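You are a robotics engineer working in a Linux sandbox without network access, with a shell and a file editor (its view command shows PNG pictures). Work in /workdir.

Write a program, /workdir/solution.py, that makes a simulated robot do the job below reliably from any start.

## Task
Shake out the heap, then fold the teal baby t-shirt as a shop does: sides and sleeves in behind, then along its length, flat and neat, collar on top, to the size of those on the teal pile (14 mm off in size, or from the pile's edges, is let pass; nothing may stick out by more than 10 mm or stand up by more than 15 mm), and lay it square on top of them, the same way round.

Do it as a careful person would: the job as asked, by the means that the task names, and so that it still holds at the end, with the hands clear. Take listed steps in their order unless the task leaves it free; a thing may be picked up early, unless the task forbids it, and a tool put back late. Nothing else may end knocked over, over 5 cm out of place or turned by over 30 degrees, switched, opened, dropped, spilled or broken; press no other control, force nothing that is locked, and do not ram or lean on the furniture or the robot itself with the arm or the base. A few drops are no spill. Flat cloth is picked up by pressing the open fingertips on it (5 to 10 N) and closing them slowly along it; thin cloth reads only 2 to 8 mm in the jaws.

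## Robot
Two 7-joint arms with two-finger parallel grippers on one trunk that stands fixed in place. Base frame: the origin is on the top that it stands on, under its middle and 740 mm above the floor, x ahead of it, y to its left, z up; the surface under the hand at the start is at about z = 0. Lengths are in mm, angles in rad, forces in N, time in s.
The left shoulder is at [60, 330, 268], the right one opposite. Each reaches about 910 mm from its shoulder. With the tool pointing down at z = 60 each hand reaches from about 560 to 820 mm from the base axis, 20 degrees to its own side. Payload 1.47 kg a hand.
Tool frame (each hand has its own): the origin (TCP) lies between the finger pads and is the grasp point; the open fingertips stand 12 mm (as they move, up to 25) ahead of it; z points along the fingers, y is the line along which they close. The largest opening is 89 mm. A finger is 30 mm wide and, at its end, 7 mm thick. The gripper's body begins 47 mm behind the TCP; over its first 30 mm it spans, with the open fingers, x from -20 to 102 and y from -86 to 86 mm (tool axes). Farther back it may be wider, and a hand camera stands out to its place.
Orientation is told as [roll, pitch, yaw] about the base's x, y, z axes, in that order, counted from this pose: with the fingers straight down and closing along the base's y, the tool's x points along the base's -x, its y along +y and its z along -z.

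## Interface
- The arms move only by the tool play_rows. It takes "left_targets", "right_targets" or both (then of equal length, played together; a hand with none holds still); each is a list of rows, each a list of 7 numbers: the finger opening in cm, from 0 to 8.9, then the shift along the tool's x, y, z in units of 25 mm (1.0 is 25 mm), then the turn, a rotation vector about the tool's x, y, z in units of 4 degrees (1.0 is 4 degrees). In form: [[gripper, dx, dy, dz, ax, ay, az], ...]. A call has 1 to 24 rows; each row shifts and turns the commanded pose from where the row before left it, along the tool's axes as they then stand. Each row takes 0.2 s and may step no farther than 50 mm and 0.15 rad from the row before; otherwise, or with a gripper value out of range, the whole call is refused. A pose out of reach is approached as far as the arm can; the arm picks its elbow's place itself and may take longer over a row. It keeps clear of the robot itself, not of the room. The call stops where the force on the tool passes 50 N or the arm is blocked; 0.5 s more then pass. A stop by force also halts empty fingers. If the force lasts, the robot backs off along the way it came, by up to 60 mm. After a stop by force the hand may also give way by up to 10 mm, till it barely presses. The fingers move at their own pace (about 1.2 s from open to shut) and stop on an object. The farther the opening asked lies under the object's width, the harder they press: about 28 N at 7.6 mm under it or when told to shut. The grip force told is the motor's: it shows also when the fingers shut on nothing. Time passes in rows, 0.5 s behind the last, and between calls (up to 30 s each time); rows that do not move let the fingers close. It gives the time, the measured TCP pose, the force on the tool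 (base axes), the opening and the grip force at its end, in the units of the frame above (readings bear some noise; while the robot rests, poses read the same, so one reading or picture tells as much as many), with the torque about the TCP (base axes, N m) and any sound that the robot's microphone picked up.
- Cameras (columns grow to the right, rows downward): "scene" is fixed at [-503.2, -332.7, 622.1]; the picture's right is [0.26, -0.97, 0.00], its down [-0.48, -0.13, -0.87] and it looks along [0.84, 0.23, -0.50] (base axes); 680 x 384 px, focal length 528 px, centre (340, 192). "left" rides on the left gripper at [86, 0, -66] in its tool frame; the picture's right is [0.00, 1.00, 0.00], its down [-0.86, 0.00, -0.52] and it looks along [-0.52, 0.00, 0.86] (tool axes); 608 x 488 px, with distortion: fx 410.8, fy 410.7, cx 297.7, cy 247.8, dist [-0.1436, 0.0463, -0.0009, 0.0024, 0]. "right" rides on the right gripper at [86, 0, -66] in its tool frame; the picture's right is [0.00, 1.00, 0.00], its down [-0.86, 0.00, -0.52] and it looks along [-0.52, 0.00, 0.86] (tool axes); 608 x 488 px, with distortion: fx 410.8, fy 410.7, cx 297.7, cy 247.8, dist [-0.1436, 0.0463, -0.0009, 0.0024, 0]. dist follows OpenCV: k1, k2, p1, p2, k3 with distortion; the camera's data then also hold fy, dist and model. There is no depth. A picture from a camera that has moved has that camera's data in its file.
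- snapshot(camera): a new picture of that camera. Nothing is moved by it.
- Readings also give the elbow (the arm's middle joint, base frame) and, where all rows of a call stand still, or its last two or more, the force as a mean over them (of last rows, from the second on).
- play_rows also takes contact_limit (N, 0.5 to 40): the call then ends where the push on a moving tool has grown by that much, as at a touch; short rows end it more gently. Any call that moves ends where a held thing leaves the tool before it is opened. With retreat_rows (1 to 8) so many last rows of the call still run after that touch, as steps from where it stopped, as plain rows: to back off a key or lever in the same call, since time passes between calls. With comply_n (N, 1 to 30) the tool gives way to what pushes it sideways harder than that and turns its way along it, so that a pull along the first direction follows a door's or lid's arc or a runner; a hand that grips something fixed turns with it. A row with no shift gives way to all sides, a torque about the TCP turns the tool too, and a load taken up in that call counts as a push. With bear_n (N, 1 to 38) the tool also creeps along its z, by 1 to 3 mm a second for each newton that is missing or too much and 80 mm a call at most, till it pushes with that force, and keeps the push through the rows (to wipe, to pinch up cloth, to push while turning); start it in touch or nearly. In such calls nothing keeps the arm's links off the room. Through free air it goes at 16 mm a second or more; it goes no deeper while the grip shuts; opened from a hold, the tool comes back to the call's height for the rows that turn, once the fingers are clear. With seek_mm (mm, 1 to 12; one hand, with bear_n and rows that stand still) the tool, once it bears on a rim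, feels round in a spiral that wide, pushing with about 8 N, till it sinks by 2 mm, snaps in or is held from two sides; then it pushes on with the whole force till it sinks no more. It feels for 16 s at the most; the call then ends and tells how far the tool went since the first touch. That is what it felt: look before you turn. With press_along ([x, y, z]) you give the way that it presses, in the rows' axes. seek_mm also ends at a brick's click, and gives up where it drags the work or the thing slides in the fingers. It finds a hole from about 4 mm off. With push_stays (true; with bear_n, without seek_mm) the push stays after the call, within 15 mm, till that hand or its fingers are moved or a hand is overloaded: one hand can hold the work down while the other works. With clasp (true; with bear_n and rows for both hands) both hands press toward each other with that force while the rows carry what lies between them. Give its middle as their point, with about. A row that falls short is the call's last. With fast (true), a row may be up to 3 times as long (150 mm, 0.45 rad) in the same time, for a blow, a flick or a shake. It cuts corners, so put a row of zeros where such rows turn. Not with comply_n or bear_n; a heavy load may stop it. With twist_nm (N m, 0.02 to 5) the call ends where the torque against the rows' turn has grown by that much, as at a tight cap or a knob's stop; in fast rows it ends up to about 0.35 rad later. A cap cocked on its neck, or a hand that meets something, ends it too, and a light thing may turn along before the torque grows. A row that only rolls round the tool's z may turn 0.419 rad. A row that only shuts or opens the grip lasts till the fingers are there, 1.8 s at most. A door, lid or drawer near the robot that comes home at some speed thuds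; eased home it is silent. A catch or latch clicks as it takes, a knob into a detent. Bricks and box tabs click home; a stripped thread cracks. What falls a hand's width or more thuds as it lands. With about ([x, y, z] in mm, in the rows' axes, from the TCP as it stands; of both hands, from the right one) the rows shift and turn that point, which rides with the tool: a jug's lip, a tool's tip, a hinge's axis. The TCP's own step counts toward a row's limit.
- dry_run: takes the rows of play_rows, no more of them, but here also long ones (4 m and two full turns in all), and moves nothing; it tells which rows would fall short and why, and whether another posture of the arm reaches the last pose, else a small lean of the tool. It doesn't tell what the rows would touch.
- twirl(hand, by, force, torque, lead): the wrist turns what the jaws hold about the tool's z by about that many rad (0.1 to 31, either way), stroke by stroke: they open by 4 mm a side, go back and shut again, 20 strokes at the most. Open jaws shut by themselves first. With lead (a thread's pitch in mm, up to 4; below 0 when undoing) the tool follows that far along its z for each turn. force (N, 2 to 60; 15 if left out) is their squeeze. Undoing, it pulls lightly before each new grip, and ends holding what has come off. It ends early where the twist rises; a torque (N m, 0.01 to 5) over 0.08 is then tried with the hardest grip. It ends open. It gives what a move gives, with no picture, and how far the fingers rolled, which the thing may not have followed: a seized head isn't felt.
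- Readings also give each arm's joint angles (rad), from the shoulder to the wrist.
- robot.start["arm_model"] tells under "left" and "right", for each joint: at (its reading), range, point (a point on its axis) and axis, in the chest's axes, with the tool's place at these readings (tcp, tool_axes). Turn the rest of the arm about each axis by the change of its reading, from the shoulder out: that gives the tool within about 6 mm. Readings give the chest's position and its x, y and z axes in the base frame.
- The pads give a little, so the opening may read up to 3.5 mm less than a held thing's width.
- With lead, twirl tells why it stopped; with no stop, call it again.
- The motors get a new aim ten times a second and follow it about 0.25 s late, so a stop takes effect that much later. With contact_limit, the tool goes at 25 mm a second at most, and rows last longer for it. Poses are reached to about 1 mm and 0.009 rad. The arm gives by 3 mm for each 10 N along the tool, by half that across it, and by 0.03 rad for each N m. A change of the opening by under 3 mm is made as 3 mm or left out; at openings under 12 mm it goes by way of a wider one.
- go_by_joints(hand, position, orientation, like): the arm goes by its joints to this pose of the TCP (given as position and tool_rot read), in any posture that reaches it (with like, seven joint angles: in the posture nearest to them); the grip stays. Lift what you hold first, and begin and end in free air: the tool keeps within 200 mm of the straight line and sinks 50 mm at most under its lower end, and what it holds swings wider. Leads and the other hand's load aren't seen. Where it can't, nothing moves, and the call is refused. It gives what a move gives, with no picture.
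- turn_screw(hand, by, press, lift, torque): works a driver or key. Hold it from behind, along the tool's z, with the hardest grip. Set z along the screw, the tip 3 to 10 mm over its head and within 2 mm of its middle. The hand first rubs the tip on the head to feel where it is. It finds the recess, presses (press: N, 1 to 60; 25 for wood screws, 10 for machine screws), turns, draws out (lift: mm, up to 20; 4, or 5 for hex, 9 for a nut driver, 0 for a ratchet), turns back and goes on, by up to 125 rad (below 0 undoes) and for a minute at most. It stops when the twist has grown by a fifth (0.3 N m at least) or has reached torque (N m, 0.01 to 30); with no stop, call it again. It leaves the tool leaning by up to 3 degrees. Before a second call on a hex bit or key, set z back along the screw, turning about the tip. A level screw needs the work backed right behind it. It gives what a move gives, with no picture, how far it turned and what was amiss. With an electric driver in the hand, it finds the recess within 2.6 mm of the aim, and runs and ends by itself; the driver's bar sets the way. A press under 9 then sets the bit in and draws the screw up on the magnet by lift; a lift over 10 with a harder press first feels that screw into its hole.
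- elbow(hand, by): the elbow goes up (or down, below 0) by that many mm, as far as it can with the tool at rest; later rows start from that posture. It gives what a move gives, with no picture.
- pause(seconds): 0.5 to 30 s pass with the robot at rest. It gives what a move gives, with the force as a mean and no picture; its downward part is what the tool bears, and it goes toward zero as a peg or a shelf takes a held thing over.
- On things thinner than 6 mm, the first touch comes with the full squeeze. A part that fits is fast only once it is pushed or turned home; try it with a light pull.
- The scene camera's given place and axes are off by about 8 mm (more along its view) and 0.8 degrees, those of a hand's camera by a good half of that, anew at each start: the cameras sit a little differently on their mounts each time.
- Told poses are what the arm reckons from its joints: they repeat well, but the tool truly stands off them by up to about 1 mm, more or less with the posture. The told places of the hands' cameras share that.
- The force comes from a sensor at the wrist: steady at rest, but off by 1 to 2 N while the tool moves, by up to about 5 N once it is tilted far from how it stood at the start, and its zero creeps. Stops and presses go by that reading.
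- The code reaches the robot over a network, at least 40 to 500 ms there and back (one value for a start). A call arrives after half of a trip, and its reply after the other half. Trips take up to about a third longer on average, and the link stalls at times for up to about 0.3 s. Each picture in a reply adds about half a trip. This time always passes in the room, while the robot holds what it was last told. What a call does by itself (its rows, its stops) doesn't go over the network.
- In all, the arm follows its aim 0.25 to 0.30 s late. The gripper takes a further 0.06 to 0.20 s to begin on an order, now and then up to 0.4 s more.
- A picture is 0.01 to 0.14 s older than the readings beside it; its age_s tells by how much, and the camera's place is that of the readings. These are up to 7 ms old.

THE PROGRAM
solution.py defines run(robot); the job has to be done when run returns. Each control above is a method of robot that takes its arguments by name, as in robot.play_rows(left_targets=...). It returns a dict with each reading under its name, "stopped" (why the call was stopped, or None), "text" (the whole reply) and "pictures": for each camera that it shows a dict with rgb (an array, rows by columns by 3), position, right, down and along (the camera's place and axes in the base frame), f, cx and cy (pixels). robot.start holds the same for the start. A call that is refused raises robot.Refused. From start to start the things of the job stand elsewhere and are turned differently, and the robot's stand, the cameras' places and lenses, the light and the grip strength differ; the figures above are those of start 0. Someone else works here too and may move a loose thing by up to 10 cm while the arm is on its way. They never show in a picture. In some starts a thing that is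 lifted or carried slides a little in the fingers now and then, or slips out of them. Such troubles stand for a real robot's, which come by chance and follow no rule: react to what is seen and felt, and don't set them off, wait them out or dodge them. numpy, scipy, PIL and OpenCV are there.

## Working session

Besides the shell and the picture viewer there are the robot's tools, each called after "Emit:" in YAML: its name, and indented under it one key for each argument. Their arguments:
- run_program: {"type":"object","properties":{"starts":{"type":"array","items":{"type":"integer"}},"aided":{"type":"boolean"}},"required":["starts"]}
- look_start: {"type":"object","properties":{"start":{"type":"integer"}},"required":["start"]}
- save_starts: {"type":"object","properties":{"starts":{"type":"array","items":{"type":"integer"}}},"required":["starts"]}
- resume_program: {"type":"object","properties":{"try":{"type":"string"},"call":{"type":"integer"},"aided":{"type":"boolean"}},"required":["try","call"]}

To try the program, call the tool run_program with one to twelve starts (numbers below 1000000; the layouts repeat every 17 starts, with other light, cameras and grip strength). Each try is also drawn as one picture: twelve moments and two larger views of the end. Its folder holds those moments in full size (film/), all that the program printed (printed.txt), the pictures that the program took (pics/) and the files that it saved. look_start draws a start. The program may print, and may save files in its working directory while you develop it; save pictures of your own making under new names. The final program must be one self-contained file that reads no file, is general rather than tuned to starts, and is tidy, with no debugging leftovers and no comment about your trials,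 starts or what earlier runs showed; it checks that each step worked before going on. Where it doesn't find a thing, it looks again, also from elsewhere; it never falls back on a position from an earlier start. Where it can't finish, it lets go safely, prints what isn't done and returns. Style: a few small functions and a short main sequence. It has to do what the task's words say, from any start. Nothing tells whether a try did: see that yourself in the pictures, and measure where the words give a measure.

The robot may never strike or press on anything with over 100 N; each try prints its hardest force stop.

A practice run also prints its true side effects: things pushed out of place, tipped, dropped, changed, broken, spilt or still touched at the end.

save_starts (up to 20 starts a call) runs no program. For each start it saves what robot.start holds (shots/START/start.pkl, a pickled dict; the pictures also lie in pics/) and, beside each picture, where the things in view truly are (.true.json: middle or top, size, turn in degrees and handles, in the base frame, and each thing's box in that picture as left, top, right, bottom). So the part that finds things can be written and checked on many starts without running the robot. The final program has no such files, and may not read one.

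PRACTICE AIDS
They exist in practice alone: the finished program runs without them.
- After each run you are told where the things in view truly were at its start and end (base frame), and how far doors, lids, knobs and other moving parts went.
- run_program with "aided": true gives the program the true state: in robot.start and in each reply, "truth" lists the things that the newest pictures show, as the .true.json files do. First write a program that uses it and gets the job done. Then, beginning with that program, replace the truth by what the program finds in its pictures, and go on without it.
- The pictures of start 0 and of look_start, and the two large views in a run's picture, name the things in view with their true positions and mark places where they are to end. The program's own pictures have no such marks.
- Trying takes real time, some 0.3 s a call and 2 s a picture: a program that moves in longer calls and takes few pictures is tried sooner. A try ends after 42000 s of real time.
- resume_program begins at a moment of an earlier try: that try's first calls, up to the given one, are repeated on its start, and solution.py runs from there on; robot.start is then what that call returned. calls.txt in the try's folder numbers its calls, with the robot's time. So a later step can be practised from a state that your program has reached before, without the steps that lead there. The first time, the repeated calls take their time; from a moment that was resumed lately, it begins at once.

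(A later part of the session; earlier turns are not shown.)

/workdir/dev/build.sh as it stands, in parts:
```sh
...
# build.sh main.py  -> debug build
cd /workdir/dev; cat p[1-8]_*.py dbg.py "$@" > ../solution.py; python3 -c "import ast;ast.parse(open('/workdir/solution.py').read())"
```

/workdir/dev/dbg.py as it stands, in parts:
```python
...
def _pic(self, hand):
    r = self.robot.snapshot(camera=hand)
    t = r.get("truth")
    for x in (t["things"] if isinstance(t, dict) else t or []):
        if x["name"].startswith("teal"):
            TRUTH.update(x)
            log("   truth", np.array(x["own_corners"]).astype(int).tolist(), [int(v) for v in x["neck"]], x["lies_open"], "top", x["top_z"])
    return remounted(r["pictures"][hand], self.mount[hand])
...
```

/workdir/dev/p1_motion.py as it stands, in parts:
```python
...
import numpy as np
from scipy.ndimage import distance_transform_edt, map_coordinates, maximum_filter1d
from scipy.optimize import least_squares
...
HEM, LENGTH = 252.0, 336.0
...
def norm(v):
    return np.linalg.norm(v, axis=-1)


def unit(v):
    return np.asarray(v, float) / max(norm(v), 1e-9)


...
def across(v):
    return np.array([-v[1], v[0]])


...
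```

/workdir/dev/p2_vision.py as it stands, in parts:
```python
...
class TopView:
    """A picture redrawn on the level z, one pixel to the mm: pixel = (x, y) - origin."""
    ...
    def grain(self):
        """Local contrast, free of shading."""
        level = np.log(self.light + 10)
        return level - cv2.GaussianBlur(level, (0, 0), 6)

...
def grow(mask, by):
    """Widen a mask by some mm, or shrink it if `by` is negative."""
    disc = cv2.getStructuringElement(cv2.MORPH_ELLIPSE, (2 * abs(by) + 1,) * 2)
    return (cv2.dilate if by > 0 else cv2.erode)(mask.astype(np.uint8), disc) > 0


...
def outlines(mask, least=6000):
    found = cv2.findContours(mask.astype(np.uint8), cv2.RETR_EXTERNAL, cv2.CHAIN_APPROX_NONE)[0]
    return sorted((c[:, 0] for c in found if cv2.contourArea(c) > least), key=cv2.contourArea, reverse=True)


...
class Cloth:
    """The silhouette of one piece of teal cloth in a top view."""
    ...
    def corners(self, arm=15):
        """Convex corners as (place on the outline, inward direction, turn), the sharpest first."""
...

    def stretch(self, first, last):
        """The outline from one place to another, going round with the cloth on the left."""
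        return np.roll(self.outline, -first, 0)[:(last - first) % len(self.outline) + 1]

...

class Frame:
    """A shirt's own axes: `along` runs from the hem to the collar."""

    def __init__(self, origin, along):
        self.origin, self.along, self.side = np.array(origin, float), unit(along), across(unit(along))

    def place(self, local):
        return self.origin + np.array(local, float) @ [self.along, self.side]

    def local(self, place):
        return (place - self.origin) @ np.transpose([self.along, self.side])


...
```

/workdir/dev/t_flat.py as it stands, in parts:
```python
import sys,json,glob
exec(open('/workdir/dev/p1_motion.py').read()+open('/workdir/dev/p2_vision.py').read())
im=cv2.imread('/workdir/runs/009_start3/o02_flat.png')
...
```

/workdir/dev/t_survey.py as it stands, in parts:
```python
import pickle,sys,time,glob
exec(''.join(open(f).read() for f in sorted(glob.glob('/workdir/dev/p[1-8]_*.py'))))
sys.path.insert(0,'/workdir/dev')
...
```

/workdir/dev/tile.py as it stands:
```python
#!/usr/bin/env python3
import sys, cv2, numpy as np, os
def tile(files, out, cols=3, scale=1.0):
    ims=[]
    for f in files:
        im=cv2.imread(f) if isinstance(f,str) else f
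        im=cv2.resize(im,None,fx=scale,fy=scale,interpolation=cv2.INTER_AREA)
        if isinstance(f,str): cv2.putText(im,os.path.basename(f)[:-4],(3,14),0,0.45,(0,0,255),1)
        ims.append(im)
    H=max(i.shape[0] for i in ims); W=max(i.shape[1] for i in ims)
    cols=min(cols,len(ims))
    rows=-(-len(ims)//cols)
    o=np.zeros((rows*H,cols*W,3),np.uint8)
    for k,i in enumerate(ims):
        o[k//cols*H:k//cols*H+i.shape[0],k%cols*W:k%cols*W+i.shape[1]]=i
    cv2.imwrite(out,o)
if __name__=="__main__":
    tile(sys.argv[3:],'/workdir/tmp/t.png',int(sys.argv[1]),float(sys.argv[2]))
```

```bash
cd /workdir && for s in 1 4 6; do echo == $s; grep survey runs/018_start$s/log.txt | cut -c1-90; tail -4 runs/018_start$s/log.txt | cut -c1-260; done; grep -h "^find" runs/018_start0/log.txt | cut -c1-120; dev/tile.py 7 0.44 $(ls -v runs/018_start0/o*.png) $(ls -v runs/018_start7/o*.png)
```

```text
== 1
survey [ 126.86236934 -104.63414634] [ 172.18715847 -536.56693989] [248. -84.] {'left': ar
   truth [[263, -74, 1], [208, -193, 2], [289, -284, 3], [253, 88, 4]] [256, -116, 7] 0.45 top 42.0
find 6 [ 255. -136.] 37772 whole  hem None 0
  mv t=181.0 real=838 l cmd[290, 360, 340, 180, 0, 89] got[290, 362, 342] yaw180 w88.8 F[0, 0, 0] r cmd[338, -269, 134, 324, 0, 40] got[338, -270, 135] yaw-36 w40.3 F[0, 0, 0] 
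  mv t=182.2 real=840 r cmd[338, -269, 25, 324, 0, 0] got[338, -270, 94] yaw-36 w40.3 F[0, 0, 0] stopped in row 3 (right hand): the force on the tool passed its limit at 129 N (the readings are from after the stop); the commanded pose is now the measured one
== 4
survey [ 125.2371134  -102.90034364] [ 214.31497418 -596.1858864 ] [248. -84.] {'left': ar
   truth [[160, -109, 14], [253, 102, 2], [375, 18, 35], [362, -245, 4]] [334, -95, 19] 0.56 top 53.0
find 8 [302. -40.] 53875 whole  hem [[251.0, 115.0], [159.0, -105.0]] [117.9  15.8  32.3]
  mv t=203.0 real=1148 l cmd[290, 360, 340, 180, 0, 89] got[292, 360, 341] yaw180 w88.3 F[0, 0, 0] r cmd[427, 42, 134, 182, 0, 40] got[428, 41, 135] yaw-178 w40.0 F[0, 0, 0] 
  mv t=204.3 real=1151 r cmd[427, 42, 25, 182, 0, 0] got[428, 43, 56] yaw-178 w40.0 F[0, 0, 1] stopped in row 4 (right hand): the force on the tool passed its limit at 53 N (the readings are from after the stop); the commanded pose is now the measured one
== 6
survey [ 126.94599303 -104.28919861] [ 200.60565724 -481.9750416 ] [248. -84.] {'left': ar
   truth [[301, -90, 8], [232, -202, 2], [257, -290, 8], [254, 62, 11]] [259, -113, 9] 0.4 top 46.0
find 6 [ 240. -116.] 37347 whole up hem None 0
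  mv t=143.9 real=749 l cmd[290, 360, 340, 180, 0, 89] got[292, 360, 342] yaw180 w88.4 F[0, 0, 0] r cmd[290, -360, 340, 180, 0, 89] got[290, -360, 340] yaw-180 w88.8 F[0, 1, 0] 
  mv t=146.7 real=751 l cmd[253, -282, 134, 71, 0, 40] got[255, -245, 148] yaw77 w39.6 F[-1, 0, 0] r cmd[290, -360, 340, 180, 0, 89] got[290, -360, 340] yaw-180 w88.8 F[0, 1, -1] 
find 1 [ 128. -108.] 19968 whole  hem None 0
find 2 [274.  64.] 25639 whole  hem None 0
find 3 [326.  50.] 47505 whole  hem [[405.0, -107.0], [418.0, 148.0]] [99.7 -3.3 40. ]
find 4 [267.  31.] 78183 whole  hem [[421.0, 141.0], [182.0, 176.0]] [48.1 64.4 20. ]
find 5 [273.  34.] 86508 whole  hem [[417.0, -112.0], [426.0, 145.0]] [48.7 32.4 13.8]
find 6 [273.  35.] 84817 whole  hem [[427.0, -105.0], [423.0, 149.0]] [50.7 42.5 13.6]
find 7 [252.  41.] 38872 whole  hem None 0
find 8 [298.  26.] 60241 whole  hem None 0
find 9 [239.  44.] 44277 whole  hem None 0
find 10 [267.  59.] 34751 whole  hem None 0
find 11 [282.  41.] 60832 whole  hem [[195.0, 194.0], [151.0, -57.0]] [89.4 34.4 28.2]
find 12 [253.  17.] 89983 whole up hem [[97.0, 148.0], [90.0, -101.0]] [17.2 22.2  5.7]
find 13 [257.  42.] 33471 whole  hem None 0
find 14 [306.  14.] 56754 whole  hem [[388.0, 196.0], [172.0, 103.0]] [105.5   7.9  31.4]
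```

View /workdir/tmp/t.png

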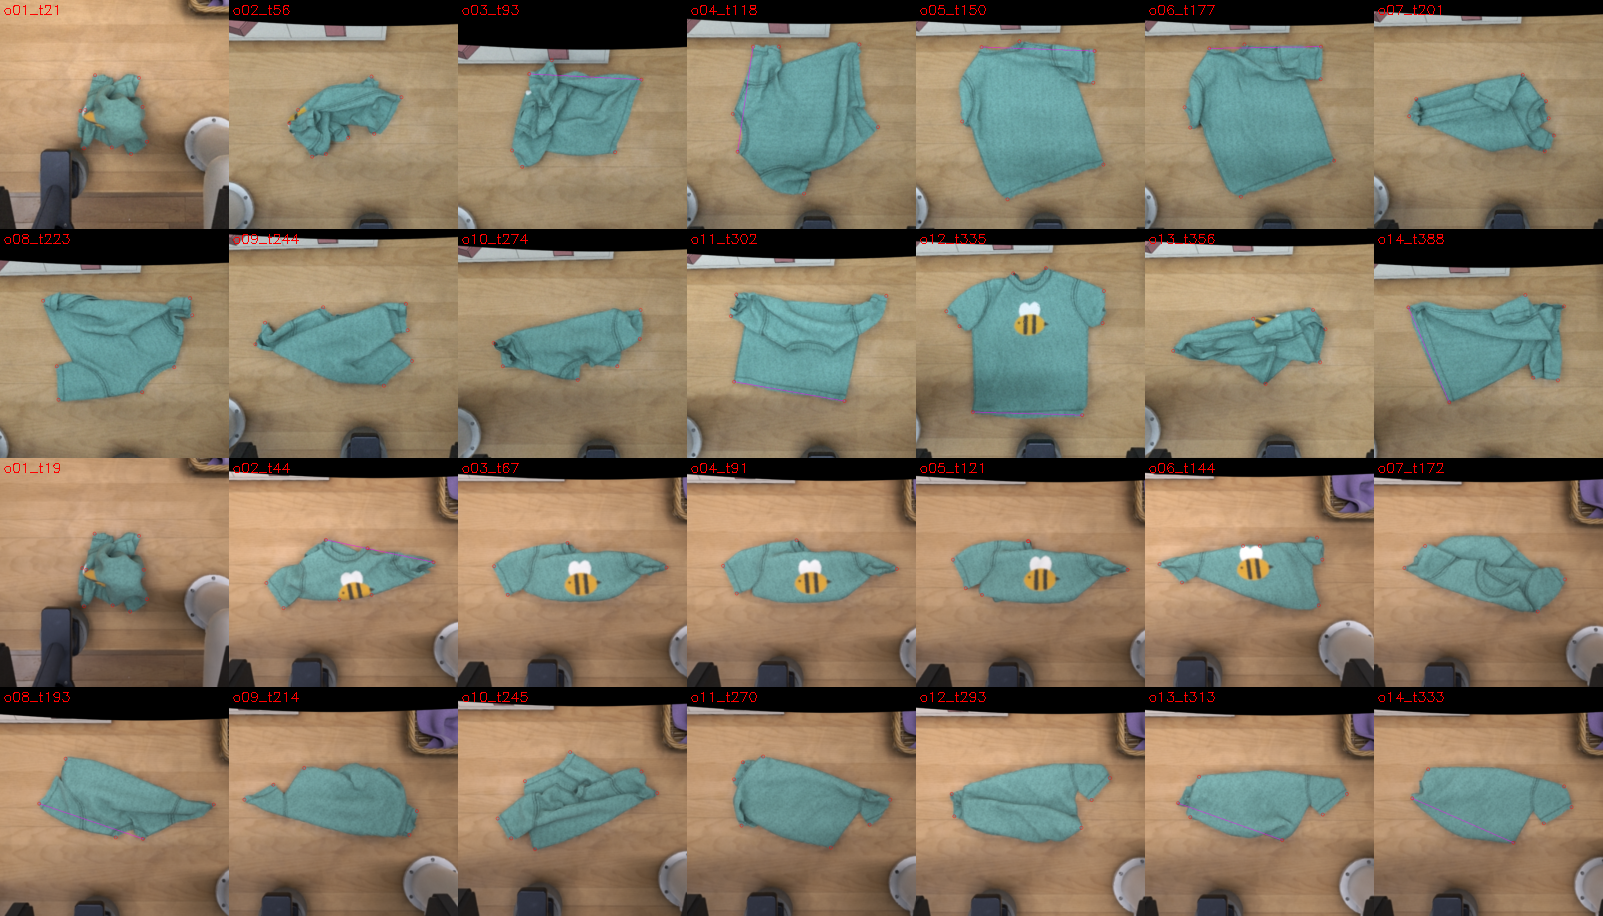

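```bash
cd /workdir
cat > dev/data.py <<'E'
import pickle,sys,time,glob,os
exec(''.join(open(f).read() for f in sorted(glob.glob('/workdir/dev/p[1-8]_*.py'))))
sys.path.insert(0,'/workdir/dev')
from tile import tile
np.set_printoptions(precision=2,suppress=True,linewidth=200)
def load(pat):
    out=[]
    for f in sorted(glob.glob(f'/workdir/runs/{pat}/finds.pkl')):
        for k,(pic,c,z,T) in enumerate(pickle.load(open(f,'rb'))):
            out.append((f.split('/')[-2].replace('_start','s')+'.%d'%(k+1),pic,c,z,T))
    return out
def cloth_of(pic,c,z):
    v=TopView(pic,c,z,(280,280))
    return min([Cloth(v,k) for k in outlines(grow(grow(v.teal,2),-2))],key=lambda k:norm(k.centre-c))
def show(im):
    return np.ascontiguousarray(im.transpose(1,0,2)[::-1,::-1])
E
cat > dev/t_hem0.py <<'E'
exec(open('/workdir/dev/data.py').read())
D=load('018_*')
print(len(D))
import matplotlib
E
cat > dev/t_hem0.py <<'E'
exec(open('/workdir/dev/data.py').read())
D=load('018_*')
ims=[]
for name,pic,c,z,T in D:
    if not T: continue
    h=np.array(T['own_corners'])[:2,:2]
    if norm(h[0]-h[1])<200: continue
    cl=cloth_of(pic,c,z)
    im=cl.view.rgb[...,::-1].copy()
    for p in h: cv2.circle(im,tuple(int(v) for v in p-cl.view.origin),5,(0,0,255),1)
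    im=show(im)[70:-70,50:-50].copy(); cv2.putText(im,name,(3,14),0,.5,(0,0,255)); ims.append(im)
print(len(D),len(ims))
tile(ims,'/workdir/tmp/t.png',5,0.7)
E
python3 dev/t_hem0.py
```

```text
59 8
```

View /workdir/tmp/t.png

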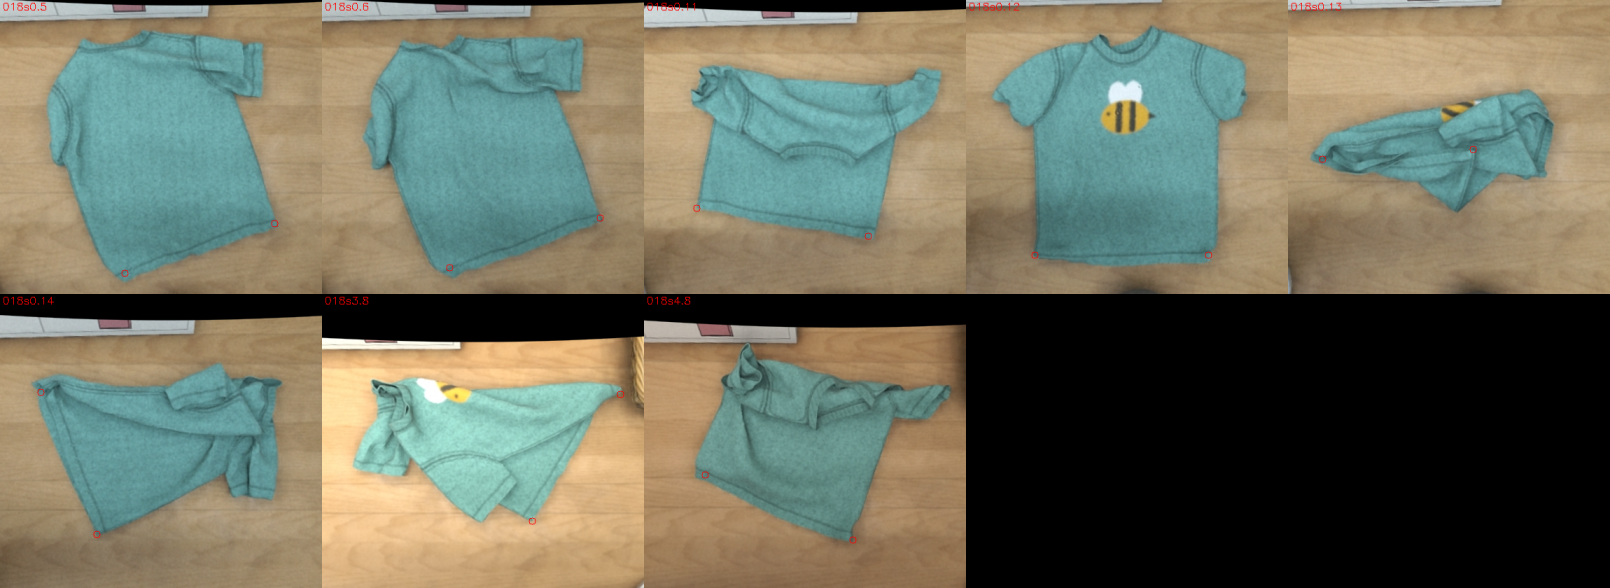

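```bash
cd /workdir && python3 - <<'E'
s=open('dev/p2_vision.py').read()
a=s.index('    def stretch(self'); b=s.index('class Frame')
s=s[:a]+'''    def stitching(self):
        """For each place on the outline, how clearly a stitched line runs a finger's width inside it."""
        smooth = gaussian_filter1d(self.outline, 5, axis=0, mode="wrap")
        ahead = np.roll(smooth, -5, 0) - np.roll(smooth, 5, 0)
        inward = (across(ahead.T) / norm(ahead)).T
        places = smooth[:, None] + inward[:, None] * np.arange(4, 26)[:, None] - self.view.origin
        shade = gaussian_filter1d(map_coordinates(self.view.grain(), places.T[::-1], order=1), 6, mode="wrap")
        return (np.minimum(shade[:-10], shade[10:]) - shade[5:-5]).max(0)

    def hem(self):
        """The ends of a long, straight, stitched edge, in the order that has the cloth on their left."""
        stitched, found = self.stitching() > 0.03, []
        for (i, _, _), (j, _, _) in permutations(self.corners(), 2):
            places = (i + np.arange((j - i) % len(self.outline) + 1)) % len(self.outline)
            edge = self.outline[places]
            length = norm(edge[-1] - edge[0])
            bulge = np.abs((edge - edge[0]) @ across(unit(edge[-1] - edge[0]))).max()
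            if 0.7 * HEM < length < 1.12 * HEM and bulge < 35:
                found.append((stitched[places].mean() - abs(length - HEM) / 400, edge[[0, -1]]))
        score, ends = max(found, key=lambda f: f[0], default=(0, None))
        self.hem_score = score
        return ends if score > 0.5 else None


'''+s[b:]
open('dev/p2_vision.py','w').write(s)
s=open('dev/p1_motion.py').read()
s=s.replace("distance_transform_edt, map_coordinates","distance_transform_edt, gaussian_filter1d, map_coordinates")
open('dev/p1_motion.py','w').write(s)
E
cat > dev/t_hem.py <<'E'
exec(open('/workdir/dev/data.py').read())
D=load(sys.argv[1])
ims=[]
for name,pic,c,z,T in D:
    cl=cloth_of(pic,c,z)
    e=cl.hem()
    h=np.array(T['own_corners'])[:2,:2] if T else np.zeros((2,2))
    if cl.hem_score<float(sys.argv[2]) and norm(h[0]-h[1])<200: continue
    st=cl.stitching()
    err=None if e is None else min(norm(e-h).max(),norm(e[::-1]-h).max())
    print(name,round(cl.hem_score,2),round(norm(h[0]-h[1])),err and round(err))
    im=cl.view.rgb[...,::-1].copy()
    for p,v in zip(cl.outline,st):
        if v>0.03: cv2.circle(im,tuple(int(v) for v in p-cl.view.origin),1,(0,255,255) if v>.06 else (255,0,0),-1)
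    if e is not None: cv2.polylines(im,[(e-cl.view.origin).astype(np.int32)],False,(255,0,255),2)
    for p in h: cv2.circle(im,tuple(int(v) for v in p-cl.view.origin),5,(0,0,255),1)
    im=show(im)[70:-70,50:-50].copy(); cv2.putText(im,name,(3,14),0,.6,(0,0,255)); ims.append(im)
tile(ims[:24],'/workdir/tmp/t.png',6,0.55)
E
python3 dev/t_hem.py '018_*' 0.3
```

```text
018s0.3 0.44 186 None
018s0.4 0.75 180 9
018s0.5 0.95 225 12
018s0.6 0.94 226 15
018s0.8 0.66 118 284
018s0.10 0.33 88 None
018s0.11 0.99 248 7
018s0.12 0.85 248 8
018s0.13 0.52 215 77
018s0.14 0.67 218 17
018s1.2 0.58 76 249
018s1.5 0.61 102 245
018s3.3 0.56 58 115
018s3.8 0.7 221 7
018s3.11 0.47 90 None
018s4.2 0.33 111 None
018s4.3 0.32 64 None
018s4.7 0.56 123 81
018s4.8 0.97 231 13
018s6.2 0.5 96 258
018s7.2 0.33 69 None
018s7.3 0.37 57 None
018s7.4 0.41 63 None
018s7.5 0.38 50 None
018s7.8 0.51 58 261
018s7.10 0.46 107 None
```

View /workdir/tmp/t.png

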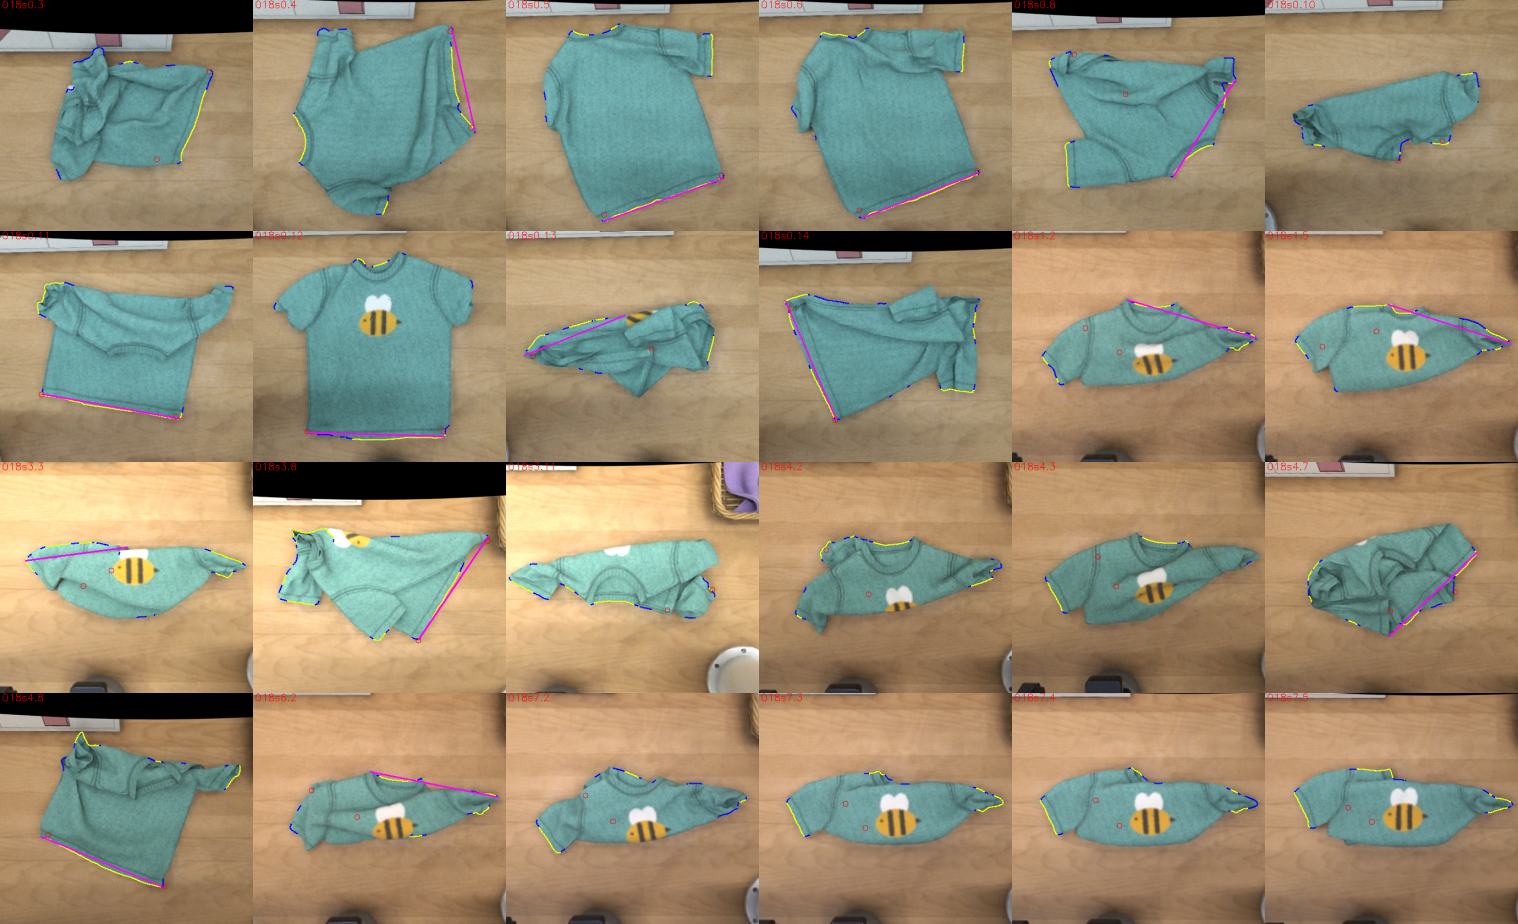

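```bash
cd /workdir && python3 - <<'E'
import cv2,numpy as np
a=cv2.imread('runs/018_start0/o12_t335.png')[60:300,40:480]
b=cv2.imread('runs/009_start3/o02_flat.png')[220:460,100:540][::-1,::-1]
c=cv2.imread('runs/018_start0/o05_t150.png')[60:300,40:480]
cv2.imwrite('tmp/t.png',cv2.resize(np.hstack([a,b,c]),None,fx=1.2,fy=1.2,interpolation=cv2.INTER_CUBIC))
E
sed -n 8,26p runs/018_start7/log.txt | cut -c1-150
```

```text
  mv t=18.6 real=33 l cmd[290, 360, 340, 180, 0, 89] got[289, 360, 341] yaw-180 w88.8 F[0, 0, 0] r cmd[132, -106, 429, 180, 20, 89] got[131, -106, 429
   truth [[86, -141, 2], [119, -129, 2], [216, -157, 5], [98, -33, 6]] [217, -61, 8] 0.23 top 108.0
find 1 [ 125. -107.] 19569 whole  hem None 0
  mv t=21.5 real=37 l cmd[201, -151, 134, 122, 0, 40] got[200, -152, 134] yaw123 w40.3 F[0, 0, 0] r cmd[290, -360, 340, 180, 0, 89] got[290, -360, 341
  mv t=30.2 real=171 l cmd[201, -151, 25, 122, 0, 0] got[201, -152, 27] yaw123 w6.1 F[-1, 0, 5] 
  mv t=33.4 real=205 l cmd[248, 66, 410, 90, 0, 0] got[248, 65, 411] yaw90 w5.2 F[0, 0, 0] 
  mv t=35.7 real=225 l cmd[248, 66, 410, 90, 0, 0] got[248, 65, 411] yaw90 w5.2 F[0, 0, 0] 
  mv t=38.9 real=252 l cmd[248, -249, 36, 90, 0, 0] got[248, -249, 35] yaw90 w5.2 F[0, 0, 0] 
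  mv t=40.1 real=260 l cmd[248, -249, 36, 90, 0, 35] got[248, -249, 36] yaw90 w35.3 F[0, 0, 0] 
  mv t=42.1 real=266 l cmd[248, -249, 146, 90, 0, 35] got[249, -248, 144] yaw90 w35.3 F[0, 0, 0] 
  mv t=44.5 real=267 l cmd[190, -84, 429, 180, 20, 89] got[190, -84, 428] yaw180 w88.8 F[0, 0, 0] r cmd[290, -360, 340, 180, 0, 89] got[290, -360, 340
   truth [[254, 23, 2], [207, -27, 18], [258, -265, 6], [218, 103, 6]] [273, -78, 20] 0.36 top 43.0
find 2 [231. -62.] 29945 whole  hem [[254.0, -267.0], [305.0, -22.0]] [145.2   3.2  61.6]
  mv t=47.0 real=269 l cmd[251, -253, 134, 104, 0, 40] got[252, -253, 135] yaw105 w39.9 F[0, 0, 0] r cmd[290, -360, 340, 180, 0, 89] got[290, -360, 34
  mv t=51.6 real=295 l cmd[251, -253, 25, 104, 0, 0] got[252, -253, 26] yaw104 w5.2 F[0, 0, 3] 
  mv t=54.9 real=322 l cmd[248, 66, 410, 90, 0, 0] got[248, 66, 411] yaw90 w5.2 F[0, 0, 0] 
  mv t=57.9 real=344 l cmd[248, 66, 410, 90, 0, 0] got[248, 66, 410] yaw90 w5.2 F[0, 0, 0] 
  mv t=61.7 real=375 l cmd[248, -249, 36, 90, 0, 0] got[249, -248, 36] yaw90 w5.2 F[0, 0, 0] 
  mv t=64.1 real=386 l cmd[248, -249, 36, 90, 0, 35] got[248, -247, 35] yaw90 w35.3 F[0, 0, 0] 
```

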